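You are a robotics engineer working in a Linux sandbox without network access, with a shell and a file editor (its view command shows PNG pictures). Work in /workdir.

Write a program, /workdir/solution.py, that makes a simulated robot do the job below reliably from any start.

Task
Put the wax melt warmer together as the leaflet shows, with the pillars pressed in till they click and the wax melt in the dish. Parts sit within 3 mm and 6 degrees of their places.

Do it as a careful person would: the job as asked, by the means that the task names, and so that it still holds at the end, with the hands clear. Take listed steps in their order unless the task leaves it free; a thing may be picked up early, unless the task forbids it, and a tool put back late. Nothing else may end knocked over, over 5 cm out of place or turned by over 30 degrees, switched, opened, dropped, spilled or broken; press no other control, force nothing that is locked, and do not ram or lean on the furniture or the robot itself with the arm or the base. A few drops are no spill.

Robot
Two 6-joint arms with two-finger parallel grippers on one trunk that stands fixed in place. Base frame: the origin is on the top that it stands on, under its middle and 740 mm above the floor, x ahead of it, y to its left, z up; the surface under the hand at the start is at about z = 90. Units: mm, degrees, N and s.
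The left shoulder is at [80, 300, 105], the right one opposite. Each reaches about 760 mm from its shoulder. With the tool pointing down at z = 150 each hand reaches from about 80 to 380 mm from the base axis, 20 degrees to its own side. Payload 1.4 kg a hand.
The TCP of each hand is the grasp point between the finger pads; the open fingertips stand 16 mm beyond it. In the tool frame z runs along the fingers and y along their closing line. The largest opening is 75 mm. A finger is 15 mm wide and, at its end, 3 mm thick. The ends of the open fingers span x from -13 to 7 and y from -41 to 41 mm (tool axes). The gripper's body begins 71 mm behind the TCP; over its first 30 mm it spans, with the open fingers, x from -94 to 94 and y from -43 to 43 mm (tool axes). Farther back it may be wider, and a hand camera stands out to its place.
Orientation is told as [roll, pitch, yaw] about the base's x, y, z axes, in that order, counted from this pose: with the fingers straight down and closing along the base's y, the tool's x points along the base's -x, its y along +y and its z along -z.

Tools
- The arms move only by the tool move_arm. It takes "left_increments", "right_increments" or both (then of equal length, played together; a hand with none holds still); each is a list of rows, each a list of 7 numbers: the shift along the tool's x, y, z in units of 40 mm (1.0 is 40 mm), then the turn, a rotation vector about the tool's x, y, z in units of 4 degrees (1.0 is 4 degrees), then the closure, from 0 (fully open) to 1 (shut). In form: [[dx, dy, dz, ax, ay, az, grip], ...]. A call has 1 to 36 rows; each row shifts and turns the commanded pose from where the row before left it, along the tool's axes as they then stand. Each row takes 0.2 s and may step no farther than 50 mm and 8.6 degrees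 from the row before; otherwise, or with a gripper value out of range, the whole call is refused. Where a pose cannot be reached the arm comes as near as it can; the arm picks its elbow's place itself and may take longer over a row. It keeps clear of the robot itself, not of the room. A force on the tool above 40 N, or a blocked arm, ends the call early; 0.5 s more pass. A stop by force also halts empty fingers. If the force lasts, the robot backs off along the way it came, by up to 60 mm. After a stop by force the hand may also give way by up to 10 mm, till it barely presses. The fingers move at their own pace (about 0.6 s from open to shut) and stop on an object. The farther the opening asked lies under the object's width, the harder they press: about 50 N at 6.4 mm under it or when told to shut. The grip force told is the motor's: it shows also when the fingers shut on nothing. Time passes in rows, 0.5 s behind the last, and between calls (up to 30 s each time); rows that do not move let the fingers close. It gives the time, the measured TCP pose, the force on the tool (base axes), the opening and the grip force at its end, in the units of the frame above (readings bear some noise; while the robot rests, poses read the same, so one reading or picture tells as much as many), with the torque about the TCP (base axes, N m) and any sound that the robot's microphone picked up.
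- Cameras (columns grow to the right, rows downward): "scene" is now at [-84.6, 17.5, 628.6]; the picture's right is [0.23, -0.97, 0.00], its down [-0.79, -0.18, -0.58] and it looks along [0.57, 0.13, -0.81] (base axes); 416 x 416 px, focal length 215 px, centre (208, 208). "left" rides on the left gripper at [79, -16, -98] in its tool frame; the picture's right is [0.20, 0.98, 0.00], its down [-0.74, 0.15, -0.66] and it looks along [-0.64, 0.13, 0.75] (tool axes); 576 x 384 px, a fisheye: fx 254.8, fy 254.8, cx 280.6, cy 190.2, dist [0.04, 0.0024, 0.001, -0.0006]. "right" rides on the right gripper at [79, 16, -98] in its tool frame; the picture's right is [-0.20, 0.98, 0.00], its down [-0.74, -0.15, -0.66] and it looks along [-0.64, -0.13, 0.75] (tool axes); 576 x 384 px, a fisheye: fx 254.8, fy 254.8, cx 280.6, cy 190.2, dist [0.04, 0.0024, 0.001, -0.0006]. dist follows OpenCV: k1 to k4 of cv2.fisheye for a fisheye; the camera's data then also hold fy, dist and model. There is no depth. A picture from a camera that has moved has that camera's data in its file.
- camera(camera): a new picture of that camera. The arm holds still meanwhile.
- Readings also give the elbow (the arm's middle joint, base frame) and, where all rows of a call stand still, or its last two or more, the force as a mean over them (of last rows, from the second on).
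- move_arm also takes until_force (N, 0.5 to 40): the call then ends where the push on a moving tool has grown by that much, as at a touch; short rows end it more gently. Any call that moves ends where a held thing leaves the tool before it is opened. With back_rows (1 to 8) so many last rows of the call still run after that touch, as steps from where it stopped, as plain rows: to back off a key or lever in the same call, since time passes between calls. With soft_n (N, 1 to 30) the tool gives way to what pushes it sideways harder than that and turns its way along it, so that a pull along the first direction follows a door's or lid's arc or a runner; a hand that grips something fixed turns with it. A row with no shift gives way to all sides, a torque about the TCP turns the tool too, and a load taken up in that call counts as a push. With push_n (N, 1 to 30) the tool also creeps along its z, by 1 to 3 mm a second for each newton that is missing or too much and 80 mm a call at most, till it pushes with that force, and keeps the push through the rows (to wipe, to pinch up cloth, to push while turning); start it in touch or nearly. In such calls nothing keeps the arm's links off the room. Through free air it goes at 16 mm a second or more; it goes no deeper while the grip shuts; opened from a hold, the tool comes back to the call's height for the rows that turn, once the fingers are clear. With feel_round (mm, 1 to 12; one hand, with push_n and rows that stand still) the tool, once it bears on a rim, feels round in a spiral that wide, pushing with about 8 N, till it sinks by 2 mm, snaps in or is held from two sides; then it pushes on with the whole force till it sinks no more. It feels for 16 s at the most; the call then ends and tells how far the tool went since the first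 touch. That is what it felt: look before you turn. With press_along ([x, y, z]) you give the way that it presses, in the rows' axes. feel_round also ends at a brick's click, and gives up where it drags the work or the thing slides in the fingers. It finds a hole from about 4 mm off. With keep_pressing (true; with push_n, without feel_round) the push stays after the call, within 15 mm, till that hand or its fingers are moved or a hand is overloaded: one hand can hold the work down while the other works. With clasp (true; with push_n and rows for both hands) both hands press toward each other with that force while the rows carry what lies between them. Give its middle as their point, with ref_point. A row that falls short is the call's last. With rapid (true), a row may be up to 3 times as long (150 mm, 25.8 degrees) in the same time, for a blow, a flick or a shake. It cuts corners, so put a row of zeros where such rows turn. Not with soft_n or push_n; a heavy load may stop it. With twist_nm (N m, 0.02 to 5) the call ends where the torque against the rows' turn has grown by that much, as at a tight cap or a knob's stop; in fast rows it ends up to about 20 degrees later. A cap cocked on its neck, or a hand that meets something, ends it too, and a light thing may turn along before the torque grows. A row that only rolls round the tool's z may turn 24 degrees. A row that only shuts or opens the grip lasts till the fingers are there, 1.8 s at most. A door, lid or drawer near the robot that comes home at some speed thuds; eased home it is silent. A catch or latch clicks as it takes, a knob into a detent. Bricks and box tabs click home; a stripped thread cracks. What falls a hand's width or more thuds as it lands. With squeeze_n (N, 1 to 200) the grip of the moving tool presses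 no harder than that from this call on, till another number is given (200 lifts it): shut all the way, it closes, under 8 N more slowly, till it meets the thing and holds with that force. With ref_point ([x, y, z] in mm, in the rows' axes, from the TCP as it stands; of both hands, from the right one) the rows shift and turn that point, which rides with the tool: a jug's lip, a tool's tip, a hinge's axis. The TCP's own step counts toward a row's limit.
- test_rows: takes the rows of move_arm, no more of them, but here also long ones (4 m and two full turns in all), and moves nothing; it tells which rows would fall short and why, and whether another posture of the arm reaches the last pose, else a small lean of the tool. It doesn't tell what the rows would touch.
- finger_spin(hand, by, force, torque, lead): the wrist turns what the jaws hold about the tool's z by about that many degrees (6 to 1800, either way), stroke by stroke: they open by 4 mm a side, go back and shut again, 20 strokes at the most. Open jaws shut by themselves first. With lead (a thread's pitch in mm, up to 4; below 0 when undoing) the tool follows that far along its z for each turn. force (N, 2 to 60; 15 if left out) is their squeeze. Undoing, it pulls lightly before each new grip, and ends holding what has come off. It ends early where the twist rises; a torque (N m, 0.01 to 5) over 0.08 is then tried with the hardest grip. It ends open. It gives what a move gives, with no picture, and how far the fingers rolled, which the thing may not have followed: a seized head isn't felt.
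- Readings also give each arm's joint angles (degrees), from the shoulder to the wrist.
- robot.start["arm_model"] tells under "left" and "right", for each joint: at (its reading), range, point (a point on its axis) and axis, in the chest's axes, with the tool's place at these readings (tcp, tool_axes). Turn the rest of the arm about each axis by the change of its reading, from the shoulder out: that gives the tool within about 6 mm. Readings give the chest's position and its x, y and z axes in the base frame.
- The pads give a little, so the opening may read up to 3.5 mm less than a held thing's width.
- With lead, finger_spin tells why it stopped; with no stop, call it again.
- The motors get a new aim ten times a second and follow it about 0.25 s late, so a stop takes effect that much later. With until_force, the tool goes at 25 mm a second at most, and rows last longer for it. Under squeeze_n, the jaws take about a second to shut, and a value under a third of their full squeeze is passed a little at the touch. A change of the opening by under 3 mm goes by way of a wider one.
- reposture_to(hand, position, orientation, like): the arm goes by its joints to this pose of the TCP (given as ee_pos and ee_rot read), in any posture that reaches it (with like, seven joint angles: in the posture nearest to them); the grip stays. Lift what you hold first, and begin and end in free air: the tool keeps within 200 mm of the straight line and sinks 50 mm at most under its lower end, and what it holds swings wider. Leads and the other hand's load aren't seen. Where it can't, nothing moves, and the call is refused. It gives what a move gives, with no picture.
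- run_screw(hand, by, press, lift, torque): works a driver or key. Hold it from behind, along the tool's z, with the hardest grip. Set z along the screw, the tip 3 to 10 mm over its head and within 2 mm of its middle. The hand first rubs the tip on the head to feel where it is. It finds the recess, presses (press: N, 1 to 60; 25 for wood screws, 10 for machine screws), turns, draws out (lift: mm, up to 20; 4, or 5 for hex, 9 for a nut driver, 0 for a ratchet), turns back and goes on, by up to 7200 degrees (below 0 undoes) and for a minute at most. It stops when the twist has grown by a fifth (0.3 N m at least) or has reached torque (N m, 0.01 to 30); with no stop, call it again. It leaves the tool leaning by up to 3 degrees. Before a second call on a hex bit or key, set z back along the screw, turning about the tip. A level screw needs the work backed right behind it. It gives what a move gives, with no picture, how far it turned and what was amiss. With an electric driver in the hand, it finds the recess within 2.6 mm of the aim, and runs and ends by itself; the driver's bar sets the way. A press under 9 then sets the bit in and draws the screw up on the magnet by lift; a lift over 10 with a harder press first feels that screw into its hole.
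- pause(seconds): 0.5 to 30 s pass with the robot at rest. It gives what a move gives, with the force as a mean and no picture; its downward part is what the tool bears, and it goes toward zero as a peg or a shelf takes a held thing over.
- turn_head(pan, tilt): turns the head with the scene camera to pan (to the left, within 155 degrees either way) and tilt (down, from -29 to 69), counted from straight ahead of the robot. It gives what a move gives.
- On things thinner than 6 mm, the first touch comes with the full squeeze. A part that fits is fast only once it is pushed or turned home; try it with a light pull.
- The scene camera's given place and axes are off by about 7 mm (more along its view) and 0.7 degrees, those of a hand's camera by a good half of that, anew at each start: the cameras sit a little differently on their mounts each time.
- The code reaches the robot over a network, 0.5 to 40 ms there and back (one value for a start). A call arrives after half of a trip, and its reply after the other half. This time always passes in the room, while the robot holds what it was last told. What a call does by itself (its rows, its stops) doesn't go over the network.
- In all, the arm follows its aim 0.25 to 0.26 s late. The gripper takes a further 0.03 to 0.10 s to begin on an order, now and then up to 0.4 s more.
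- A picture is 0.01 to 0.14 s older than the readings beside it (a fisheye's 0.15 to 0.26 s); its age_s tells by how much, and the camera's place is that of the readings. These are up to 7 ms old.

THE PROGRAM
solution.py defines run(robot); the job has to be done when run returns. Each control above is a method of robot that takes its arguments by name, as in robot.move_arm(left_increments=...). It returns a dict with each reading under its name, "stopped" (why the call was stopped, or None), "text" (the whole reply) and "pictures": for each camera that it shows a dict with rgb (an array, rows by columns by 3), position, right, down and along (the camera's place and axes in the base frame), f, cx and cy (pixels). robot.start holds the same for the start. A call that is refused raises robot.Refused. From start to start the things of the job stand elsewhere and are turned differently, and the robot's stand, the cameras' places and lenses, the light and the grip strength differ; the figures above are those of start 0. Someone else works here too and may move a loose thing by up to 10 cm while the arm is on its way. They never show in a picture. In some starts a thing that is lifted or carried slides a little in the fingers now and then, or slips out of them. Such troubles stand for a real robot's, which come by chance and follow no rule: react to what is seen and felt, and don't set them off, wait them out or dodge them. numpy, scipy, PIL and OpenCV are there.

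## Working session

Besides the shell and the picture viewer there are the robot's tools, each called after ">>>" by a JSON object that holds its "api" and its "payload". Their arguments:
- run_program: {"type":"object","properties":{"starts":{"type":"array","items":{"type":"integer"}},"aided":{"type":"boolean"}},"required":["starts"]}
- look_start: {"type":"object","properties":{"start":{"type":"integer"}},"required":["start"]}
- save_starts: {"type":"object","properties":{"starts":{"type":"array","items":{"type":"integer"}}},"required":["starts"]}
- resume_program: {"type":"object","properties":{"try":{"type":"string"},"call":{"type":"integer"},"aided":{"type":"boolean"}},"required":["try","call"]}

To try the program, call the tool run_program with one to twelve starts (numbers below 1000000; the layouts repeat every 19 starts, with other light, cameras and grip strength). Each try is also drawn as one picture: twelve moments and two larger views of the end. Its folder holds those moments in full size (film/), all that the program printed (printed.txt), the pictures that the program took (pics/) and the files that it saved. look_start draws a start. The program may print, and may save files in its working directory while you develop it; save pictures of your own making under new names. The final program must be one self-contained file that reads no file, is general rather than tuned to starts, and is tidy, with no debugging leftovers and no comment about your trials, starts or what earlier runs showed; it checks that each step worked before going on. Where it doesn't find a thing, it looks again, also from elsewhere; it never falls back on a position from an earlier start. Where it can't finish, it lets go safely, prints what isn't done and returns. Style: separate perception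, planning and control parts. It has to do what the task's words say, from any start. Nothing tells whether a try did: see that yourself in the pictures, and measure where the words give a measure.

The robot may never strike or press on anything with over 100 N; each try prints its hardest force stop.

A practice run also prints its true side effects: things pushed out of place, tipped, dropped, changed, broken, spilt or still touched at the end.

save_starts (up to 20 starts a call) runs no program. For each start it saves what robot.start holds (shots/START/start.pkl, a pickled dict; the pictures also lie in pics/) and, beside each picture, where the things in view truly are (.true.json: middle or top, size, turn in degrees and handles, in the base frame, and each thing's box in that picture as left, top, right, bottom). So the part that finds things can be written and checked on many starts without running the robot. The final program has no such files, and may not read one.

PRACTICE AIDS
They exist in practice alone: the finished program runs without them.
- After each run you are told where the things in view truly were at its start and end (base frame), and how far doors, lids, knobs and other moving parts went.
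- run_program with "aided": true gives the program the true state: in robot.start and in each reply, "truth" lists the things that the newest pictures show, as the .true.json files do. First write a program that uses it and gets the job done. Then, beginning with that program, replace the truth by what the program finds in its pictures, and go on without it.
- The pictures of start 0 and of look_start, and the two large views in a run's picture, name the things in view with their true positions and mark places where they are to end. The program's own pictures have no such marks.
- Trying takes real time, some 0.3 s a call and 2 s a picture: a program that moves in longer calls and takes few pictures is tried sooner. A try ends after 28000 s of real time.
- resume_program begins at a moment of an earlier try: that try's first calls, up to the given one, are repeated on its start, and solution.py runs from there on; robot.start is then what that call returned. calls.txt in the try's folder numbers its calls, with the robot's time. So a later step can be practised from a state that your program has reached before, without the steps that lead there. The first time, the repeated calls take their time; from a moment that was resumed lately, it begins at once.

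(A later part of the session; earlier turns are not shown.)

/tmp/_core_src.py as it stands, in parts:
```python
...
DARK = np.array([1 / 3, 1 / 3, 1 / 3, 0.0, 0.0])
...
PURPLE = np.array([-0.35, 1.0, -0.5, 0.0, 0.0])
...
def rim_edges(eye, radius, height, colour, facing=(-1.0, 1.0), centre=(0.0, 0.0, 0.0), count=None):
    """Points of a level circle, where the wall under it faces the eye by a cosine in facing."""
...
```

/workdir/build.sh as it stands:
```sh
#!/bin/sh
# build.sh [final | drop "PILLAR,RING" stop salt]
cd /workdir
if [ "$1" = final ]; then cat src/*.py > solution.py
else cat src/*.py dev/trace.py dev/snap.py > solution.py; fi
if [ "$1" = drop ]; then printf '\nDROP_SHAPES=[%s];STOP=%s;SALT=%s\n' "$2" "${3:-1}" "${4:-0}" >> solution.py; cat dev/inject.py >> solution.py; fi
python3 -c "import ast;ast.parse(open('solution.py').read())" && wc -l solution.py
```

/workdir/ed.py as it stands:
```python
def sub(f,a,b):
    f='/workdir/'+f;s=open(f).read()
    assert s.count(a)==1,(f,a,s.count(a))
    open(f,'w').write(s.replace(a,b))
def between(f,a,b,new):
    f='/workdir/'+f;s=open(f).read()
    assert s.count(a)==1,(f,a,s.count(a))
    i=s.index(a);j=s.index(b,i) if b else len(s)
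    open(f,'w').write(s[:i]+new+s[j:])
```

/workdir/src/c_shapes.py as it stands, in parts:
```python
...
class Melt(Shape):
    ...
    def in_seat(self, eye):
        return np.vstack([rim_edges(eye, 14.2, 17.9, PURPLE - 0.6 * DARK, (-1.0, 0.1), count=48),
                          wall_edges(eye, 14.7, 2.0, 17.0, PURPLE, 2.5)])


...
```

```bash
cd /workdir; cat src/f_planning.py
```

```text
# ======================================================================================
# Planning: grips, postures and routes
# ======================================================================================

class Way(NamedTuple):
    """A way of taking a part.

    side picks the side of a ring, or shifts the fingers along a pillar that lies. Such a pillar may also
    be met at a skew, and then swings into line as the fingers shut.
    """

    heading: float
    pitch: float
    side: float
    skew: float


@dataclass
class Grip:
    """How a part is taken and set down.

    width: of what the fingers close on; opening: before they close; tips: the fingertips' height over the
    part's underside; waist: the height at which it is taken if it lies; pinch: how far beyond the TCP the
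    pads meet it; entry: how deep it goes into its seat; aside: how far its middle lies from the fingers;
    lift: what draws it out of where it stands; headroom: the height over the seat at which it arrives;
    release: how far the fingers open to let it go; play: how far beside its seat it may be seen when it
    is down; guided: whether its seat centres it; steepest: the most pitch at which it fits into its seat.
    """

    shape: Shape
    width: float
    opening: float
    tips: float
    waist: float
    pinch: float
    squeeze: float
    entry: float
    aside: float = 0.0
    lift: float = 16.0
    headroom: float = 30.0
    release: float = 10.0
    play: float = 4.5
    guided: bool = True
    steepest: float = 52.0

    def opening_for(self, part, skew=0.0):
        """The fingers open less for a part that may lie close to others."""
        cramped = part.tumbled or (part.holder and part.holder.shape is BASE)
        return min(self.width + self.release + 3.0, self.opening) + 0.6 * abs(skew) if cramped else self.opening

    def crosswise(self, part):
        return is_lying(part) and not self.aside

    def tool(self, part, way):
        """The tool's pose on a part: as near to a way of taking it as lets it close square to the axis."""
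        heading, pitch, side, skew = way
        if self.crosswise(part):
            rotation = hand_rotation(heading - wrap(heading - bearing(part[:3, 2]), 180.0) + skew, pitch)
            pinch = (np.max(FINGERTIP @ -rotation[2]) - min(self.shape.radius - 2.0, 10.0)) / -rotation[2, 2]
            return pose(apply(part, (0.0, 0.0, self.waist + 15.0 * side)) - pinch * rotation[:, 2], rotation)
        tips = self.tips
        if tilt_of(part) > 90.0:
            part = part @ self.shape.flip
            tips = tips if self.shape.reversible else max(self.shape.height - self.waist - 6.0, 3.0)
        rotation = hand_rotation(heading, pitch)
        local = part[:3, :3].T @ squaring(rotation[:, 1], part[:3, 2]) @ rotation
        reach = (local @ (0.0, side * self.aside, self.pinch)) * (1.0, 1.0, 0.0)
        return part @ pose((0.0, 0.0, tips + np.max(FINGERTIP @ -local[2])) - reach, local)

    def held(self, tool, part):
        """The part's pose in the tool frame once the fingers have shut and so centred it."""
        held = inverse(tool) @ part
        if self.shape.reversible and held[2, 2] > 0.0:
            held = held @ self.shape.flip
        if not self.aside:
            held = pose(rotation=squaring(held[:3, 2], np.array([0.0, 1.0, 0.0]))) @ held
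            held[1, 3] = 0.0
        return held

    def seating_cost(self, held):
        """What speaks against setting a part into its seat the way it is held."""
        tool = inverse(held)
        pitch = 180.0 - tilt_of(tool)
        if pitch > self.steepest or apply(tool, FINGERTIP)[:, 2].min() < 0.5 * self.tips - 2.0:
            return np.inf
        return (max(pitch - 50.0, 0.0) / 5.0) ** 2


FINGERTIP = np.array([[7.0, 0.0, 17.0], [-6.0, 0.0, 15.0]])
GRIPS = {grip.shape: grip for grip in (
    Grip(TEALIGHT, 38.0, 62.0, 6.8, 8.0, 11.0, 14.0, 5.0, headroom=22.0),
    Grip(PILLAR, 15.0, 40.0, 61.0, 58.0, 0.0, 60.0, 11.0, lift=22.0, headroom=36.0, steepest=68.0),
    Grip(RING, 29.0, 50.0, 1.3, 4.5, 11.0, 45.0, 9.0, aside=39.5, headroom=24.0),
    Grip(DISH, 58.0, 75.0, 15.0, 21.0, 7.0, 22.0, 11.0, headroom=26.0),
    Grip(MELT, 28.0, 52.0, 7.0, 9.5, 10.0, 12.0, 17.0, headroom=32.0, release=6.0, play=1.8, guided=False))}
APPROACH = 45.0


def box_points(low, high, spacing):
    """Points on the surface of a box."""
    lines = [np.linspace(a, b, int((b - a) / spacing) + 2) for a, b in zip(low, high)]
    points = np.stack(np.meshgrid(*lines), -1).reshape(-1, 3)
    return points[((points == low) | (points == high)).any(1)]


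def finger_points(opening):
    points = []
    for depth in (16.0, 8.0, -2.0, -12.0, -22.0, -34.0, -46.0, -58.0):
        rear, thick = -17.5 + 0.81 * depth, 7.2 - 0.3 * depth
        across = [(x, 0.0) for x in np.linspace(rear, 8.0, int((8.0 - rear) / 12) + 2)] + [(8.0, thick), (rear / 2, thick / 2)]
        points += [(x, sign * (opening / 2 + y), depth) for x, y in across for sign in (-1, 1)]
    return np.array(points)


class Planner:
    """Chooses postures and routes for one arm that keep its hand and load clear of everything."""

    PITCHES = (15.0, 10.0, 20.0, 5.0, 25.0, 30.0, 35.0, 40.0, -5.0, 45.0, 50.0, -12.0, -20.0, -27.0, -33.0)
    VIEW_PITCHES = (0.0, 10.0, -10.0, 20.0, -20.0, 30.0, 40.0)
    TWISTS = np.arange(-105.0, 106.0, 15.0)
    LEAST_ROOM, AMPLE_ROOM = 4.0, 20.0

    def __init__(self, model, obstacles, opening, load=None, give=0.0):
        """load is the shape of what the hand holds and its pose there. The fingers may come nearer by give."""
        self.model, self.side, self.obstacles, self.give = model, model.side, obstacles, give
        camera = box_points((-14.0,) * 3, (14.0,) * 3, 14.0) + model.mount[:3, 3]
        bracket = np.linspace(model.mount[:3, 3], (10.0, 0.0, -130.0), 6)
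        self.body = np.vstack([box_points((-94.0, -66.0, -100.0), (14.0, 66.0, -60.0), 17.0),
                               box_points((-80.0, -38.0, -230.0), (-8.0, 38.0, -120.0), 38.0), camera, bracket])
        self.points = np.vstack([self.body, finger_points(opening)]
                                + ([apply(load[1], load[0].points())] if load else []))

    def azimuth(self, point):
        return bearing(point[:2] - shoulder(self.side)[:2])

    def radius(self, point):
        return float(np.linalg.norm(point[:2] - shoulder(self.side)[:2]))

    def reaches(self, tool, margin=0.0):
        joints = self.model.joints(tool)
        return bool(np.all(joints > JOINT_LOW + margin) and np.all(joints < JOINT_HIGH - margin))

    def room(self, tool, passing=False):
        """The room round the hand and its load. At work, guided by sight, the fingers need less of it."""
        points, split = apply(tool, self.points), len(self.body)
        gaps = points[:, 2].copy()
        if not passing:
            gaps[split:] = np.where(gaps[split:] < -0.5, -self.give, np.inf)
        folded = self.radius(tool[:3, 3]) < 250.0
        for solid in self.obstacles + (link_solids(self.side, joints_for(self.side, tool))[:1] if folded else []):
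            if solid.distance(tool[:3, 3]) < 200.0:
                gaps = np.minimum(gaps, solid.distance(points))
        return float(min(gaps[:split].min() - 3.0, (gaps[split:].min() + self.give) * (1.0 if passing else 2.0)))

    def posture_cost(self, tools):
        """How awkward it is to work at the first of these poses and to pass through the others."""
        if not all(self.reaches(tool, 1.0) for tool in tools) or any(self.model.balks_at(tool) for tool in tools):
            return np.inf
        room = np.inf
        for tool in tools:
            room = min(room, self.room(tool))
            if room < self.LEAST_ROOM:
                return np.inf
        _, _, elbows, wrists, _, rolls = np.transpose([self.model.joints(tool) for tool in tools])
        strains = ((self.AMPLE_ROOM - room) / 7.0, (48.0 - elbows.min()) / 9.0, (elbows[0] - 150.0) / 12.0,
                   (wrists.max() - 77.0) / 4.0, abs(rolls[0]) / 55.0, self.radius(tools[0][:3, 3]) / 400.0)
        return float(np.square(np.maximum(strains, 0.0)).sum())

    def taking_cost(self, grip, tool):
        return self.posture_cost([tool, backed(tool, APPROACH), raised(tool, grip.lift)])

    def _twists(self, held, place):
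        """The turns about the axis of an upright place that let the hand face about away from the shoulder."""
        closing = (place @ inverse(held))[:3, 1]
        return self.azimuth(place[:3, 3]) - bearing(np.cross(closing, (0, 0, 1))) + self.TWISTS

    def _best(self, grip, tools, extra):
        costs = [cost + self.posture_cost([tool, raised(tool, grip.headroom), backed(raised(tool, 12.0), 30.0)])
                 for tool, cost in zip(tools, extra)]
        return tools[int(np.argmin(costs))], min(costs)

    def best_seating(self, grip, held, seat):
        """The best tool pose, and its cost, that puts a held part on its seat."""
        cost, period = grip.seating_cost(held), grip.shape.period
        if not np.isfinite(cost):
            return None, cost
        turns = np.arange(0.0, 360.0, period) if period else self._twists(held, seat)
        return self._best(grip, [seat @ upright(0, 0, 0, angle) @ inverse(held) for angle in turns], [cost] * len(turns))

    def best_laying(self, grip, held, stop):
        """The best tool pose, and its cost, that lays a held part on the table. It may be let go leaning."""
        shape, lying, stop = grip.shape, is_lying(stop), grip.shape.at_rest(stop)
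        turns = 90.0 - bearing(inverse(held)[:3, 1]) + np.array([0.0, 180.0]) if lying else self._twists(held, stop)
        topples = abs(90.0 * lying - np.degrees(np.arctan2(2 * shape.radius, shape.height)))
        middle, tools, costs = pose(apply(held, shape.middle)), [], []
        for angle in turns:
            level = stop @ upright(0, 0, 0, angle) @ inverse(held)
            pitch = np.degrees(np.arctan2(-level[2, 0], -level[2, 2]))
            for lean in np.arange(0.0, min(0.55 * topples, 33.0, max(abs(pitch) - 20.0, 1.0)), 6.0):
                tool = level @ middle @ pose(rotation=turn(1, lean * np.sign(pitch))) @ inverse(middle)
                tools.append(raised(tool, -shape.lowest(tool @ held)))
                costs.append((lean / 15.0) ** 2 + (12.0 if topples < 15.0 else 0.0))
        return self._best(grip, tools, costs)

    def viewpoint(self, point, twist):
        """A pose from which the hand's camera looks at a point from near by, past the fingers, or None."""
        sight = turn(1, -20.0)[:, 2]
        for distance, less, pitch in itertools.product((230.0, 290.0, 350.0, 170.0), (1.0, 0.5), self.VIEW_PITCHES):
            rotation = hand_rotation(self.azimuth(point) + less * twist, pitch)
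            tool = pose(point - rotation @ (self.model.mount[:3, 3] + distance * sight), rotation)
            if self.reaches(tool, 2.0) and not self.model.balks_at(tool) and self.room(tool, True) > 15.0:
                return tool
        return None

    def perch(self, tool, radius, height):
        """A pose in the same direction from the shoulder, tipped only as far as the height needs."""
        azimuth = self.azimuth(tool[:3, 3])
        position = shoulder(self.side) * (1, 1, 0) + radius * direction(azimuth) + (0, 0, height)
        for tip in (0.0, 5.0, -8.0, 10.0, -16.0, 15.0, 20.0, 25.0):
            perch = pose(position, turn(2, azimuth) @ turn(1, -tip) @ turn(2, -azimuth) @ tool[:3, :3])
            if self.reaches(perch, 1.0):
                return perch
        return None

    def through(self, stations):
        """Poses in short steps along the joint-space legs between stations."""
        path = [stations[0]]
        for start, end in zip(stations, stations[1:]):
            first, last = self.model.joints(start), self.model.joints(end)
            step = step_between(start, end)
            count = int(max(np.linalg.norm(step[:3]) / 22.0, np.linalg.norm(step[3:]) / 5.0,
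                            np.abs(last - first).max() / 7.0, abs(last[0] - first[0]) * self.radius(end[:3, 3]) / 1300.0)) + 1
            if np.abs(step).max() > 0.05:
                path += [self.model.tool(first + (last - first) * k / count) for k in range(1, count + 1)]
        return path

    def route(self, start, goal):
        """The best way to a goal: it swings at the smaller of the two reaches and rises only as needed."""
        ends = [(tool, self.radius(tool[:3, 3]), tool[2, 3]) for tool in (start, goal)]
        inner, low = min(end[1] for end in ends), min(end[2] for end in ends)
        swing = abs(wrap(self.azimuth(start[:3, 3]) - self.azimuth(goal[:3, 3])))
        options = [[start, goal]] if swing < 12.0 else []
        for radius, height in itertools.product({max(inner, 170.0), max(inner - 90.0, 170.0), 200.0},
                                                (low, low + 30.0, low + 60.0, 165.0, 200.0, 235.0)):
            perches = [self.perch(tool, radius, height) for tool, _, _ in ends]
            rises = [self.perch(tool, own, height) if height > level + 5.0 else None for tool, own, level in ends]
            if height >= low and all(perch is not None for perch in perches):
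                for first, last in itertools.product(*[[None] + [rise] * (rise is not None) for rise in rises]):
                    options.append([station for station in (start, first, *perches, last, goal) if station is not None])
        least = min(self.room(start, True) - 1.5, self.room(goal, True) - 1.5, self.LEAST_ROOM + 2.0)
        best, best_cost = None, np.inf
        for stations in sorted(options, key=self._length):
            cost = self._length(stations) / 60.0
            if cost >= best_cost:
                break
            path = self.through(stations)
            for tool in path[1:-1]:
                room = self.room(tool, True)
                cost += np.inf if room < least else (max(self.AMPLE_ROOM - room, 0.0) / 6.0) ** 2
                if cost >= best_cost:
                    break
            else:
                best, best_cost = path, cost
        return best or self._detour(start, goal, least)

    def _detour(self, start, goal, least):
        """Grows a tree of clear legs through random poses from each end, till the two trees meet."""
        def clear(first, last):
            return all(self.room(tool, True) >= least for tool in self.through([first, last])[1:])

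        random, trees = np.random.default_rng(0), ([[start]], [[goal]])
        for growing in itertools.islice(itertools.cycle((0, 1)), 900):
            branch = trees[growing][random.integers(len(trees[growing]))]
            station = shifted(branch[-1], random.normal((0, 0, 30), 30.0)) @ step_pose(random.normal(0, (0, 0, 0, 2, 6, 10)))
            if station[2, 3] > 260.0 or not self.reaches(station, 1.0) or not clear(branch[-1], station):
                continue
            trees[growing].append(branch + [station])
            other = max(trees[1 - growing][-6:], key=lambda branch: branch[-1][2, 3])
            if clear(station, other[-1]):
                stations = (branch + [station] + other[::-1])[::1 - 2 * growing]
                for k in range(len(stations) - 2, 0, -1):
                    if clear(stations[k - 1], stations[k + 1]):
                        del stations[k]
                return self.through(stations)
        return None

    @staticmethod
    def _length(stations):
        return sum(np.linalg.norm(step_between(start, end) * (1, 1, 1, 2, 2, 2)) for start, end in zip(stations, stations[1:]))


# ======================================================================================
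# Planning: which arm moves which part where
# ======================================================================================

STEPS = (TEALIGHT, PILLAR, PILLAR, PILLAR, RING, DISH, MELT)
SEATS = {TEALIGHT: [pose((0.0, 0.0, 17.0))], PILLAR: [pose(hole + (0.0, 0.0, 11.0)) for hole in HOLES],
         RING: [pose((0.0, 0.0, 100.0))], DISH: [pose((0.0, 0.0, 98.0))], MELT: [pose((0.0, 0.0, 113.5))]}


class Dispatcher:
    """Plans transfers. A target is a Thing that is not there yet: on the base, or on the table."""

    LEAST_COST, EASY, RELAY_COST, CHANGE_COST = 2.0, 10.0, 3.0, 2.0
    PILLAR_VARIANTS = [(side, skew) for skew in (0.0, -22.0, 22.0, -42.0, 42.0) for side in (0.0, -1.0, 1.0, -2.4, 1.6)]

    def __init__(self, world, models):
        self.world, self.models = world, models

    def obstacles(self, at, without=None):
        """What a hand keeps clear of at a part or target. On the base, that is only the other pillars."""
        stand = self.world.things.get(BASE)
        if at.holder is not stand:
            return self.world.solids(without) + FIXED_SOLIDS
        solids = [solid for thing in self.world.things.values() if thing is not stand for solid in thing.solids(without)]
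        return solids + FIXED_SOLIDS + (stand.solids(without)[1:] if at.shape is PILLAR else [])

    def setting(self, model, held, target, without=None):
        """The best tool pose, and its cost, that puts a held part on a target."""
        grip = GRIPS[target.shape]
        planner = Planner(model, self.obstacles(target, without), grip.width + grip.release)
        return (planner.best_seating if target.holder else planner.best_laying)(grip, held, target.place)

    def transfer(self, model, part, target, gone=None):
        """The cost at which an arm takes a part for a target, and the best way to do that."""
        grip, place, best, gone = GRIPS[part.shape], part.place, (np.inf, None), gone or part
        crosswise, variants = grip.crosswise(place), ((1.0, 0.0), (-1.0, 0.0)) if grip.aside else ((0.0, 0.0),)
        if crosswise and part.shape is PILLAR:
            variants = self.PILLAR_VARIANTS[:None if part is gone else 3]
        turn_matters = part.tumbled or bool(part.shape.period and target and target.holder)
        for side, skew in variants:
            taking = Planner(model, self.obstacles(part, gone), grip.opening_for(part, skew), give=2.5 * part.tumbled)
            azimuth = taking.azimuth(place[:3, 3])
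            twists = wrap(bearing(place[:3, 2]) - azimuth + np.array([0.0, 180.0])) if crosswise else taking.TWISTS
            for pitch in Planner.PITCHES:
                least = (pitch / 30.0) ** 2 + abs(side) + abs(skew) / 7.0 if crosswise else ((pitch - 13.0) / 14.0) ** 2
                setting = None
                for twist in sorted(twists, key=abs):
                    if least + ((twist + skew) / 80.0) ** 2 + (0.0 if turn_matters else setting or 0.0) >= best[0]:
                        break
                    way = Way(azimuth + twist, pitch, side, skew)
                    tool = grip.tool(place, way)
                    cost = least + taking.taking_cost(grip, tool)
                    if cost < best[0] and target and (setting is None or turn_matters):
                        setting = self.setting(model, grip.held(tool, place), target, gone)[1]
                    if cost + (setting or 0.0) < best[0]:
                        best = (cost + (setting or 0.0), way)
        return best

    def seats(self, shape, side):
        """The free seats of a shape, those farthest from an arm first."""
        stand = self.world.things[BASE]
        taken = [member.pose[:3, 3] for member in stand.members if member.shape is shape and member.seated]
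        free = [Thing(shape, seat, stand) for seat in SEATS[shape]
                if all(np.linalg.norm(seat[:3, 3] - place) > 10.0 for place in taken)]
        return sorted(free, key=lambda seat: -np.linalg.norm(seat.place[:3, 3] - shoulder(side)))

    def stops(self, shape, sides, count, lying, without=None):
        """Bare places on the table that suit these arms best: to stand on and, if asked, to lie on."""
        grid, size = square_grid(280.0, 35.0) + (290.0, 0.0, 0.0), max(shape.radius, lying * shape.height / 2)
        grid = grid[(grid[:, 0] > 120.0) & (grid[:, 0] < 420.0)]
        gaps = gaps_to(self.world.solids(without) + FIXED_SOLIDS, grid + (0, 0, 4.0))
        cost = (np.maximum(size + 70.0 - gaps, 0.0) / 20.0) ** 2 + sum(
            ((np.linalg.norm(grid - shoulder(side) * (1, 1, 0), axis=1) - 290.0) / 100.0) ** 2 for side in sides)
        places = [grid[k] for k in np.argsort(cost) if gaps[k] > size + 25.0][:count]
        stops = [Thing(shape, pose(place), tumbled=lying or shape is PILLAR) for place in places]
        for place, twist in itertools.product(places * lying, (55.0, -55.0, 0.0, 90.0, -90.0)):
            rotation = turn(2, bearing(place - shoulder(sides[-1])) + twist) @ turn(1, 90.0)
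            stops.append(Thing(shape, shape.at_rest(pose(place, rotation) @ pose(-shape.middle)), tumbled=True))
        return stops

    def to_seat(self, model, part, gone=None):
        """The cost at which an arm gets a part into a seat in one move, and that seat."""
        best = (np.inf, None)
        for rank, seat in enumerate(self.seats(part.shape, model.side)):
            cost = self.transfer(model, part, seat, gone)[0] + 3.0 * rank
            best = (cost, seat) if cost < best[0] else best
            if best[0] < self.EASY:
                break
        return best

    def onward(self, model, stop, gone):
        """The cost at which an arm gets a part from a stop into a seat. A flat part must stand up on the way."""
        if stop.shape is PILLAR or not is_lying(stop.pose):
            return self.to_seat(model, stop, gone)[0]
        standing = Thing(stop.shape, pose(stop.middle * (1, 1, 0)))
        return self.RELAY_COST + self.transfer(model, stop, standing, gone)[0] + self.onward(model, standing, gone)

    def next_move(self, shape, working):
        """The side, part and target of the next move: to the part's seat or, if that is too hard, part way."""
        def first_part(side):
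            parts = [part for part in self.world.parts(shape) if not part.seated]
            return min(parts, key=lambda part: (part.holder is self.world.things.get(RACK),
                                                np.linalg.norm(part.place[:3, 3] - shoulder(side))))

        moves = []
        for side, model in self.models.items():
            cost, seat = self.to_seat(model, first_part(side))
            moves.append((cost + self.CHANGE_COST * (side != working), side, first_part(side), seat))
        best = min(moves, key=lambda move: move[0])
        for first, second in itertools.product(self.models, self.models) if best[0] > self.EASY else ():
            part = first_part(first)
            taking = self.RELAY_COST + self.transfer(self.models[first], part, None)[0]
            for stop in self.stops(shape, (first, second), 4, tilt_of(part.place) > 45.0, part) if taking < best[0] else ():
                cost = self.RELAY_COST + self.transfer(self.models[first], part, stop)[0]
                if cost + self.LEAST_COST < best[0]:
                    cost += self.onward(self.models[second], stop, part)
                    best = min(best, (cost, first, part, stop), key=lambda move: move[0])
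        return best[1:] if np.isfinite(best[0]) else None

    def target_for_load(self, side, load, to_seat):
        """A seat, or else a place on the table, that an arm can reach with what it holds."""
        seats = self.seats(load.shape, side) if to_seat else []
        for target in seats + self.stops(load.shape, (side,), 12, True):
            if np.isfinite(self.setting(self.models[side], load.pose, target)[1]):
                return target
        return None
```

```bash
cd /workdir; cat src/g_control.py; cat t38.py; cat t36.py; cat dev/cases.py
```

```text
# ======================================================================================
# Control: one arm, moved in true poses
# ======================================================================================

class Trouble(Exception):
    """A step did not work out."""


class Link:
    """The line to the robot. It counts the clicks that the microphone picks up."""

    def __init__(self, robot):
        self.robot, self.start, self.clicks = robot, robot.start, 0

    def call(self, name, **arguments):
        try:
            reply = getattr(self.robot, name)(**arguments)
        except self.robot.Refused as refusal:
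            raise Trouble(f"the robot refused a call: {refusal}") from refusal
        self.clicks += any(sound in reply.get("heard", "") for sound in ("snap", "click"))
        return reply


class Load:
    """A part in the fingers. Its poses are told in the tool frame: as it was gripped, and as last seen."""

    def __init__(self, shape, gripped, width):
        self.shape, self.gripped, self.pose, self.width = shape, gripped, gripped, width
        self.borne, self.tries = False, 0
        self.spread = (0.8, 1.2, 0.6, 2.0, 1.5, 2.0) if shape is RING else (0.6, 0.25, 0.6, 0.5, 1.0, 0.5)


class Arm:
    MOST_ROWS = 36
    WIND_UP = np.array([0.8, 0.0, 0.0, 0.0, 0.9, 0.9])

    def __init__(self, link, side, losses):
        """In losses it notes, by shape, where a part has slipped out of its fingers."""
        self.link, self.side, self.losses, self.load = link, side, losses, None
        self._note(link.start)
        self.closure, self.aim = 0.0, self.told
        self.model = ArmModel(side, inverse(self.told) @ View(link.start["pictures"][side]).told_pose)

    def _note(self, reply):
        rotation = Rotation.from_euler("xyz", reply[self.side + "_ee_rot"], degrees=True).as_matrix()
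        self.told = pose(reply[self.side + "_ee_pos"], rotation @ POINTING_DOWN)
        self.opening = reply[self.side + "_gripper_width"]
        if self.load and self.opening < self.load.width - 4.0:
            lost, self.load = self.load, None
            self.losses[lost.shape] = apply(self.pose @ lost.pose, lost.shape.middle)
            raise Trouble(f"the {lost.shape.name} slipped out of the fingers")

    @property
    def joints(self):
        return joints_for(self.side, self.told)

    @property
    def pose(self):
        return self.model.tool(self.joints)

    def solids(self):
        return link_solids(self.side, self.joints) + [solid.placed(self.pose) for solid in hand_solids(self.opening)]

    def settle(self):
        self._note(self.link.call("pause", seconds=0.5))

    def _send(self, steps, **options):
        """Sends steps as rows. Gives the reason if they were not all made."""
        rows = [[*map(float, np.r_[step[:3] / 40.0, step[3:] / 4.0]), float(self.closure)] for step in steps]
        for first in range(0, len(rows), self.MOST_ROWS):
            reply = self.link.call("move_arm", **{self.side + "_increments": rows[first:first + self.MOST_ROWS]}, **options)
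            self._note(reply)
            if any("out of reach" in key for key in reply):
                return "out of reach"
            if reply["stopped"]:
                return reply["stopped"]
        return None

    def follow(self, path, pace=30.0, **options):
        """Goes through true poses, at most pace mm a row. Tells whether a force that was asked for stopped it."""
        steps, last = [], self.told
        for goal in path:
            goal = forward(self.side, self.model.joints(goal))
            whole = step_between(last, goal)
            count = int(max(np.linalg.norm(whole[:3]) / pace, np.linalg.norm(whole[3:]) / 7.0)) + 1
            marks = [last @ step_pose(whole * k / count) for k in range(count + 1)]
            steps += [step_between(start, end) for start, end in zip(marks, marks[1:])]
            last = goal
        reason = self._send(steps, **options)
        self.aim = self.told if reason else last
        if reason == "out of reach":
            if np.linalg.norm(step_between(self.told, last)) > 4.0:
                self.model.refused.append(path[-1])
                raise Trouble(f"the {self.side} arm does not get there")
        elif reason and "until_force" not in options:
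            raise Trouble(f"the {self.side} arm was stopped: {reason}")
        return reason not in (None, "out of reach")

    def edge_to(self, goal):
        """Comes down to goal with every joint arriving from the same side, so that its friction repeats."""
        self.follow([self.model.tool(self.model.joints(raised(goal, 6.0)) + self.WIND_UP), goal], pace=6.5)

    def lower(self, goal, force):
        """Takes the load slowly to goal or till it meets that force, and then stops pressing."""
        self.load.borne = True
        self.follow([goal], pace=3.0, until_force=force)
        lead = step_between(self.aim, self.told)
        if np.linalg.norm(lead[:3]) > 1.8:
            self._send([lead])

    def lift(self, height):
        if self.load:
            self.load.borne = False
        self.follow([raised(self.pose, height)], pace=6.0)

    def open_to(self, opening):
        self.load, self.closure = None, float(np.clip(1.0 - opening / FULL_OPENING, 0.0, 1.0))
        self._send([np.zeros(6)])

    def shut(self, squeeze):
        self.closure = 1.0
        self._send([np.zeros(6)] * 2, squeeze_n=squeeze)
import sys,re;sys.path.insert(0,'dev')
from cases import *
shape=globals()[sys.argv[1]]
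TR={'024_start19':(2,-2),'024_start101':(1,0),'024_start105':(1,1),'024_start240':(0,1),'024_start241':(0,0),'024_start242':(0,2),'024_start243':(1,1),'024_start244':(1,0),'024_start245':(0,1),'024_start246':(1,0),'024_start247':(0,0),'024_start248':(0,-1),
'025_start249':(0,0),'025_start250':(0,0),'025_start252':(1,0),'025_start253':(1,-1),'025_start254':(1,1),'025_start255':(0,1),'025_start256':(1,-1),'025_start257':(1,0),'025_start258':(0,-2),'025_start259':(1,0),'025_start261':(1,2)}
E=[];O=[]
for d,n,l,s,call in pickle.load(open('dev/members.pkl','rb')):
    if shape.name not in l: continue
    T={t['name']:t for t in call[2].get('truth') or []}
    if shape.name in T and BASE.name in T: t=np.subtract(T[shape.name]['centre'],T[BASE.name]['centre'])[:2]
    elif shape is MELT and d in TR: t=np.array(TR[d],float)
    else: continue
    W,M=restore(s);v=view_of(s,call,M);base=W.things[BASE];W.sight(v,base)
    m=[m for m in base.members if m.shape is shape][-1];r=W.sight_member(v,m)
    R=turn(2,-bearing(v.pose[:3,3]-m.place[:3,3]))[:2,:2];o=R@base.pose[:2,:2]@r[:2,3];t=R@t
    old=re.search(r'\[(.*)\]',l);oo=R@m.place[:2,:2]@np.array(old[1].split()[:2],float) if old else np.full(2,np.nan)
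    E.append(o-t);O.append(oo-t)
    if '-v' in sys.argv: print(d,'true',t,'new',o,'old',oo,T.get(shape.name,{}).get('centre'))
print('new',np.mean(E,0),np.std(E,0),'old',np.nanmean(O,0),np.nanstd(O,0),len(E))
"""collects member views and held views from the logs into small pickles"""
import sys,re;sys.path.insert(0,'dev')
from state import *
out=[];held=[]
for d in sorted(glob.glob('runs/02[2-9]*')):
    if not os.path.exists(d+'/log.pkl'): continue
    L=load(d);n=None
    if not L.get('snaps') or not any('view' in s for s in L['snaps']): continue
    lines=open(d+'/dev.txt').read().split('\n')
    for l in lines:
        m=re.match(r'#(\d+) picture',l)
        if m: n=int(m[1])
        if l.startswith('    member'):
            s=[s for s in L['snaps'] if s['call']==n and 'view' in s][0]
            out.append((d[5:],n,l.strip(),s,L['calls'][n]))
        if l.startswith('    held'):
            s=[s for s in L['snaps'] if s['call']==n and 'view' in s][0]
            h=[h for h in L['held'] if h[0]==n][0]
            held.append((d[5:],n,l.strip(),s,L['calls'][n],h))
pickle.dump(out,open('dev/members.pkl','wb'));pickle.dump(held,open('dev/held.pkl','wb'));print(len(out),len(held))
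from state import *
def view_of(s,call,M):
    p=dict(list(call[2]['pictures'].values())[0]);p['rgb']=cv2.imdecode(p['rgb'],1);v=View(p)
    v.blockers=[Solid(*x) for x in s['view'][1]];v.joints=s['view'][2];v.camera=M[s['view'][3]];v.pose=v.camera.place(v)[0]
    return v
fits=[]
_f=Fit.__init__
def _fi(s,*a,**k): _f(s,*a,**k);fits.append(s)
Fit.__init__=_fi
def tile(v,f,size=130,k=2.6,label='',at=None):
    px=v.project(apply(f.pose,f.rows[:,:3])) if hasattr(f,'rows') else np.array([[288.,150]])
    c=px.mean(0) if at is None else at;x0,y0=np.clip(c-size/2,0,(576-size,384-size)).astype(int)
    im=cv2.resize(np.clip(v.image[y0:y0+size,x0:x0+size,2::-1]*0.8,0,255).astype(np.uint8),None,fx=k,fy=k,interpolation=cv2.INTER_CUBIC)
    if hasattr(f,'rows'):
        for q,m in zip(px,f.matched): cv2.circle(im,tuple((((q-(x0,y0))+.5)*k-.5).round().astype(int)),1,(0,255,0) if m else (0,0,255),-1)
    cv2.putText(im,label,(3,12),0,.42,(0,0,255),1);return im
def sheet(ims,cols=4,name='v/sv.png'):
    ims=ims+[ims[0]*0]*(-len(ims)%cols);cv2.imwrite(name,np.vstack([np.hstack(ims[i:i+cols]) for i in range(0,len(ims),cols)]))
```

```bash
cd /workdir; export OMP_NUM_THREADS=1; python3 t38.py MELT -v; cat t37.py; cat dev/trace.py | head -120
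```

```text
023_start230 true [-0.97 -0.24] new [-0.39 -0.2 ] old [ 0.36 -0.63] [312.0, 166.0, 123.0]
023_start231 true [-1.   -0.03] new [ 0.38 -0.26] old [ 0.42 -0.49] [349.0, 259.0, 123.0]
023_start232 true [0. 0.] new [ 0.36 -0.12] old [ 0.   -0.22] [239.0, 226.0, 123.0]
023_start233 true [-1.8  -1.33] new [ 0.18 -0.65] old [-0.62 -0.71] [342.0, 223.0, 123.0]
023_start235 true [-0.99 -0.14] new [0.29 0.34] old [-0.26  0.51] [329.0, 232.0, 123.0]
023_start236 true [-0.53 -0.85] new [ 0.7  -0.25] old [ 0.32 -0.19] [378.0, 427.0, 123.0]
023_start237 true [-1.36 -0.4 ] new [0.62 0.06] old [0.45 0.14] [352.0, 406.0, 123.0]
023_start238 true [-1.71 -1.04] new [-0.93 -0.23] old [-3.27 -0.09] [243.0, 165.0, 123.0]
023_start238 true [ 0.51 -0.86] new [1.24 0.03] old [ 0.25 -0.01] [241.0, 166.0, 123.0]
023_start239 true [-1.35 -0.41] new [-0.1  -0.44] old [-0.24 -0.05] [148.0, -38.0, 123.0]
024_start101 true [-1.  0.] new [0.48 0.53] old [-0.08  0.57] None
024_start105 true [-0.36 -1.37] new [ 0.81 -0.36] old [-0.04 -0.48] None
024_start19 true [-2.81  0.29] new [-1.01  0.17] old [-1.91  0.29] None
024_start240 true [-0.2  -0.98] new [ 0.75 -0.41] old [ 0.34 -0.43] None
024_start241 true [0. 0.] new [1.02 0.15] old [0.79 0.15] None
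024_start242 true [-1.02 -1.72] new [ 0.26 -1.31] old [-0.1  -1.33] None
024_start243 true [ 0.11 -1.41] new [ 0.84 -0.21] old [-0.28 -0.25] None
024_start244 true [-0.93 -0.36] new [ 0.51 -0.04] old [-0.57 -0.06] None
024_start245 true [-0.8  -0.59] new [ 0.37 -0.15] old [-0.15 -0.2 ] None
024_start246 true [-0.99 -0.17] new [ 0.46 -0.15] old [-0.17 -0.37] None
024_start247 true [0. 0.] new [0.93 0.09] old [0.33 0.08] None
024_start248 true [0.75 0.66] new [1.5  0.21] old [0.94 0.26] None
025_start249 true [0. 0.] new [-0.34 -0.03] old [-0.27 -0.28] None
025_start250 true [0. 0.] new [ 1.02 -0.3 ] old [ 0.47 -0.35] None
025_start252 true [-0.98 -0.18] new [ 0.26 -0.42] old [-0.23 -0.43] None
025_start253 true [-1.04  0.95] new [0.41 1.01] old [nan nan] None
025_start253 true [-1.03  0.97] new [0.53 0.94] old [nan nan] None
025_start253 true [-1.03  0.97] new [0.83 1.03] old [nan nan] None
025_start254 true [-0.87 -1.12] new [ 0.22 -0.26] old [-0.85 -0.24] None
025_start255 true [-0.48 -0.88] new [ 0.47 -0.42] old [-0.26 -0.44] None
025_start256 true [-0.42  1.35] new [1.2  0.88] old [0.71 0.6 ] None
025_start257 true [-0.87 -0.5 ] new [0.2 0.2] old [nan nan] None
025_start257 true [-0.86 -0.5 ] new [0.02 0.27] old [nan nan] None
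025_start257 true [-0.86 -0.51] new [0.08 0.22] old [nan nan] None
025_start258 true [-1.81  0.84] new [-0.19 -0.04] old [-0.89  0.32] None
025_start259 true [-0.98  0.2 ] new [0.72 0.09] old [ 0.2  -0.03] None
025_start261 true [-1.86 -1.24] new [ 0.24 -0.36] old [-0.27 -0.29] None
new [1.2  0.28] [0.48 0.47] old [0.61 0.24] [0.67 0.52] 37
import sys,re;sys.path.insert(0,'dev')
from cases import *
shape=globals()[sys.argv[1]]
if len(sys.argv)>2: exec(open(sys.argv[2]).read())
R=[]
for d,n,l,s,call in pickle.load(open('dev/members.pkl','rb')):
    if shape.name not in l: continue
    W,M=restore(s);v=view_of(s,call,M);base=W.things[BASE];W.sight(v,base)
    m=[m for m in base.members if m.shape is shape][-1];fits.clear();r=W.sight_member(v,m);f=fits[-1] if r is not None else fits[0]
    o=step_between(m.pose,inverse(base.pose)@v.pose@f.pose)[:3];old=re.search(r' sh (\S+).*?(?:\[(.*)\])?$',l)
    oo=np.array(old[2].split()[:3],float) if old[2] else np.full(3,np.nan)
    eye=apply(inverse(m.place),v.pose[:3,3]);o2=turn(2,-bearing(eye))@o
    R.append((f.share,d,n,r is not None,o,oo,float(old[1]),v,f,o2,m.pose[:3,:3]@o))
R.sort(key=lambda r:r[0])
print('n',len(R),'bad',sum(not r[3] for r in R),'share pct',np.percentile([r[0] for r in R],[0,10,50]),'old',np.percentile([r[6] for r in R],[0,10,50]))
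D=np.array([r[4]-r[5] for r in R]);print('vs old rms',np.sqrt(np.nanmean(D**2,0)),'mean offset (toward eye, side, up)',np.mean([r[9] for r in R],0),np.std([r[9] for r in R],0))
for r in R[:8]: print(r[1],r[2],r[3],f'{r[0]:.2f}',r[4],'old',r[6],r[5])
sheet([tile(r[7],r[8],90,3.6,f'{r[1]} {r[0]:.2f}') for r in R[:8]+R[len(R)//2::max(len(R)//8,1)][:4]])


# ---------------- development tracing (not part of the final program) ----------------
import pickle, traceback, time, sys
np.set_printoptions(precision=2, suppress=True, linewidth=220)
class Trace:
    out=None; calls=[]; npic=0; fits=[]; view=None
def say(*a): print(*a,file=Trace.out,flush=True)
class Recorder:
    def __init__(s,robot):
        s._r=robot;s.start=robot.start;s.Refused=robot.Refused;Trace.calls.append(('start',{},s._slim(robot.start)))
    def _slim(s,r):
        r=dict(r)
        if r.get('pictures'):
            r['pictures']={k:dict(v,rgb=cv2.imencode('.png',np.asarray(v['rgb']))[1]) for k,v in r['pictures'].items()}
        return r
    def __getattr__(s,name):
        def call(**kw):
            r=getattr(s._r,name)(**kw);Trace.calls.append((name,kw,s._slim(r)));n=len(Trace.calls)-1
            if name=='camera': say(f"#{n} picture {kw['camera']}");Trace.truth=r.get('truth')
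            elif name=='pause' and 'heard' in r: say(f"#{n} pause",r['heard'])
            elif name!='pause':
                h='left' if 'left_increments' in kw else 'right'
                extra={k:v for k,v in r.items() if k not in s.start and k!='taken' and 'stopped' not in k and 'allow' not in k and 'mean' not in k}
                say(f"#{n} {name} {h} n={len(kw.get(h+'_increments',[]))} t={r.get('time_s')}",{k:v for k,v in kw.items() if 'increments' not in k} or '',r.get(h+'_ee_pos'),'F',r.get(h+'_force'),'w',r.get(h+'_gripper_width'),r.get(h+'_gripper_force'),(r['stopped'] or '')[:95],extra or '')
            return r
        return call
_fit=Fit.__init__
def _fit_init(s,view,*a,**k):
    _fit(s,view,*a,**k);Trace.last=s
Fit.__init__=_fit_init
def _note(view,name,ok):
    f=Trace.last
    if f is None: return 'no fit'
    if hasattr(f,'rows'): Trace.fits.append((view.number,name,ok,view.project(apply(f.pose,f.rows[:,:3])).astype(np.float32),f.matched))
    return f"{'ok ' if ok else 'BAD'} sh {f.share:.2f} n {f.count} sur {f.surprise:.1f}"
_view=View.__init__
def _view_init(s,p): _view(s,p);s.number=len(Trace.calls)-1
View.__init__=_view_init
def _wrap(cls,name,report):
    old=getattr(cls,name)
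    def new(s,*a,**k):
        Trace.last=None;r=old(s,*a,**k);report(s,r,*a,**k);return r
    setattr(cls,name,new)
def _p(T): return f"{T[:3,3]} yaw {bearing(T[:2,0]):.1f} tilt {tilt_of(T):.1f}"
_wrap(World,'sight',lambda s,r,view,thing,guess=None: say(f"    sight #{view.number} {thing.shape.name}",_note(view,thing.shape.name,r is not None),(_q(thing.shape,thing.pose) if thing.tumbled else _p(thing.pose)) if r else ''))
def _held(s,view,load):
    g0=load.gripped
    if not hasattr(load,'first'): load.first=g0
    r=_sh(s,view,load);Trace.last=r or Trace.last
    Trace.held.append((view.number,load.shape.name,inverse(view.camera.mount)@load.pose,view.camera.mount,g0,view.pose,[(x.normals,x.offsets) for x in view.fingers]))
    say(f"    held {load.shape.name} {'SLIP' if load.gripped is not g0 else ''}",_note(view,'held',r is not None),step_between(np.eye(4),load.pose@inverse(load.first)));return r
_sh=World.sight_held;World.sight_held=_held
_wrap(World,'sight',lambda s,r,view,thing,guess=None: Trace.seen.append((view.number,thing.shape.name,inverse(view.pose)@thing.pose,None,None,view.pose,[(x.normals,x.offsets) for x in view.blockers],len(thing.members))) if r else None)
_wrap(Assembler,'offset',lambda s,r,*a: say("    offset",np.array(r)))
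_wrap(World,'sight_member',lambda s,r,view,m: say(f"    member {m.shape.name}",_note(view,'member',r is not None),step_between(m.pose,r) if r is not None else ''))
_wrap(World,'search',lambda s,r,views,shape,**k: say(f"    search {shape.name}",[(round(m,2),p[:2,3].round().tolist()) for m,p in r]))
_wrap(Dispatcher,'next_move',lambda s,r,*a: say("    move",(r[0],r[1].place[:3,3].round(),r[2].place[:3,3].round()) if r else None))
_wrap(Assembler,'hover',lambda s,r,*a: say("    how",np.round(r)))
_wrap(Planner,'_detour',lambda s,r,*a: say("    DETOUR",r and len(r)))
def _enter(name):
    old=getattr(Assembler,name)
    def new(s,*a,**k):
        say(f"== {name}",*[getattr(x,'side',None) or getattr(x,'name',None) or getattr(getattr(x,'shape',None),'name','') for x in a]);return old(s,*a,**k)
    setattr(Assembler,name,new)
for _n in ('take','put','survey','withdraw','hunt','lay_down','lose'): _enter(_n)
def _q(sh,T): return f"mid {apply(T,sh.middle).round(1)} axis {T[:3,2]}"
_wrap(Hunt,'best',lambda s,r,c,reach: say(f"    HUNT {s.shape.name} reach {reach} at {c.round()}: {r[0]:.2f}",_q(s.shape,r[1]) if r[1] is not None else ''))
_wrap(Hunt,'_shake',lambda s,r,w,v,rest: r[0]>0.15 and say(f"      guess{'R' if rest else ' '} #{v.number} {_q(s.shape,w)} -> {r[0]:.2f} {_q(s.shape,r[1])}"))
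_nm=Assembler.next_move
def _next(s): say('== fit_part',s.steps_left()[0].name);return _nm(s)
Assembler.next_move=_next
_trouble=Trouble.__init__
def _trouble_init(s,*a): say('!! TROUBLE',*a);_trouble(s,*a)
Trouble.__init__=_trouble_init
_ainit=Assembler.__init__
def _a_init(s,robot): _ainit(s,robot);Trace.job=s
Assembler.__init__=_a_init
_run=run
def run(robot):
    Trace.out=open('dev.txt','w');Trace.calls=[];Trace.fits=[];Trace.held=[];Trace.seen=[];t0=time.process_time()
    try: _run(Recorder(robot))
    except Exception:
        say(traceback.format_exc());print(traceback.format_exc().strip().split('\n')[-1][-150:])
    for a in Trace.job.arms.values(): say('model',a.side,a.model.values)
    say('cpu',time.process_time()-t0)
    ids={};cal=Trace.job.world.calibration
    S=[(getattr(st.camera,'side','scene'),st.joints,st.told_pose,None if spot is None else ids.setdefault(spot,len(ids)),None if spot is None else spot.pose,p,step,cov) for st,spot,p,step,cov in cal.sightings]
    pickle.dump(dict(S=S,mount={s:a.model.told_mount for s,a in Trace.job.arms.items()},values={s:a.model.values for s,a in Trace.job.arms.items()},seen=Trace.seen,snaps=Trace.snaps,calls=Trace.calls,fits=Trace.fits,held=Trace.held),open('log.pkl','wb'))
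```

```bash
cd /workdir; export OMP_NUM_THREADS=1; cat > /tmp/e.py <<'E'
exec(open('/workdir/ed.py').read())
sub('src/c_shapes.py',"rim_edges(eye, 14.2, 17.9, PURPLE - 0.6 * DARK","rim_edges(eye, 13.5, 17.2, PURPLE - 0.6 * DARK")
E
python3 /tmp/e.py; cat dev/state.py; ./build.sh; python3 t38.py MELT; rm -f v/sv.png; python3 t37.py MELT
```

```text
from core import *
exec(open('/workdir/dev/replay.py').read())
SH={s.name:s for s in (BASE,RING,TEALIGHT,DISH,MELT,PILLAR,RACK,LEAFLET,SILL)}
def restore(snap):
    M={}
    for s,a in snap['arms'].items():
        M[s]=ArmModel(s,a['mount']);M[s].values=a['values'].copy();M[s].refused=list(a['refused'])
    W=World([*M.values()])
    def mk(t,holder=None):
        x=Thing(SH[t[0]],t[1],holder,t[2]);x.seated,x.seen=t[3:5];x.members=[mk(m,x) for m in t[5]];return x
    for t in snap['things']: W.things[SH[t[0]]]=mk(t)
    for m in M.values():
        c=W.calibration.columns[m];W.calibration.covariance[c,c]*=0.0004
    return W,M
def snap_at(L,call,tag=None): return [s for s in L['snaps'] if s['call']<=call and tag in (None,s['tag'])][-1]
def view_at(L,n,M=None):
    s=[s for s in L['snaps'] if s['call']==n and 'view' in s][0];v=logged_view(L,n)
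    v.pose=s['view'][0];v.blockers=[Solid(*x) for x in s['view'][1]];v.joints=s['view'][2];v.number=n
    if M and s['view'][3]: v.camera=M[s['view'][3]];v.pose=v.camera.place(v)[0]
    return v
2488 solution.py
new [0.21 0.28] [0.45 0.47] old [0.61 0.24] [0.67 0.52] 37
n 37 bad 0 share pct [0.8  0.84 0.93] old [0.36 0.48 0.83]
vs old rms [0.6  0.42 0.49] mean offset (toward eye, side, up) [-0.59 -0.    0.5 ] [0.54 0.53 0.13]
025_start258 245 True 0.80 [-1.44 -0.2   0.56] old 0.61 [-0.93  0.16  0.19]
023_start237 409 True 0.82 [-0.49  0.21  0.5 ] old 0.8 [0.43 0.19 0.12]
024_start240 254 True 0.82 [-0.4  -0.14  0.46] old 0.67 [-0.05 -0.55 -0.02]
024_start241 234 True 0.83 [-0.11  0.18  0.38] old 0.67 [0.39 0.7  0.01]
025_start256 396 True 0.85 [-0.31  1.12  0.39] old 0.95 [ 0.67  0.64 -0.14]
025_start259 249 True 0.85 [0.03 0.31 0.45] old 0.82 [ 0.13 -0.16 -0.04]
023_start239 385 True 0.85 [-1.13  0.43  0.55] old 0.74 [-0.18  0.17 -0.02]
024_start244 245 True 0.88 [-0.38  0.04  0.71] old 0.83 [-0.55  0.15  0.27]
```

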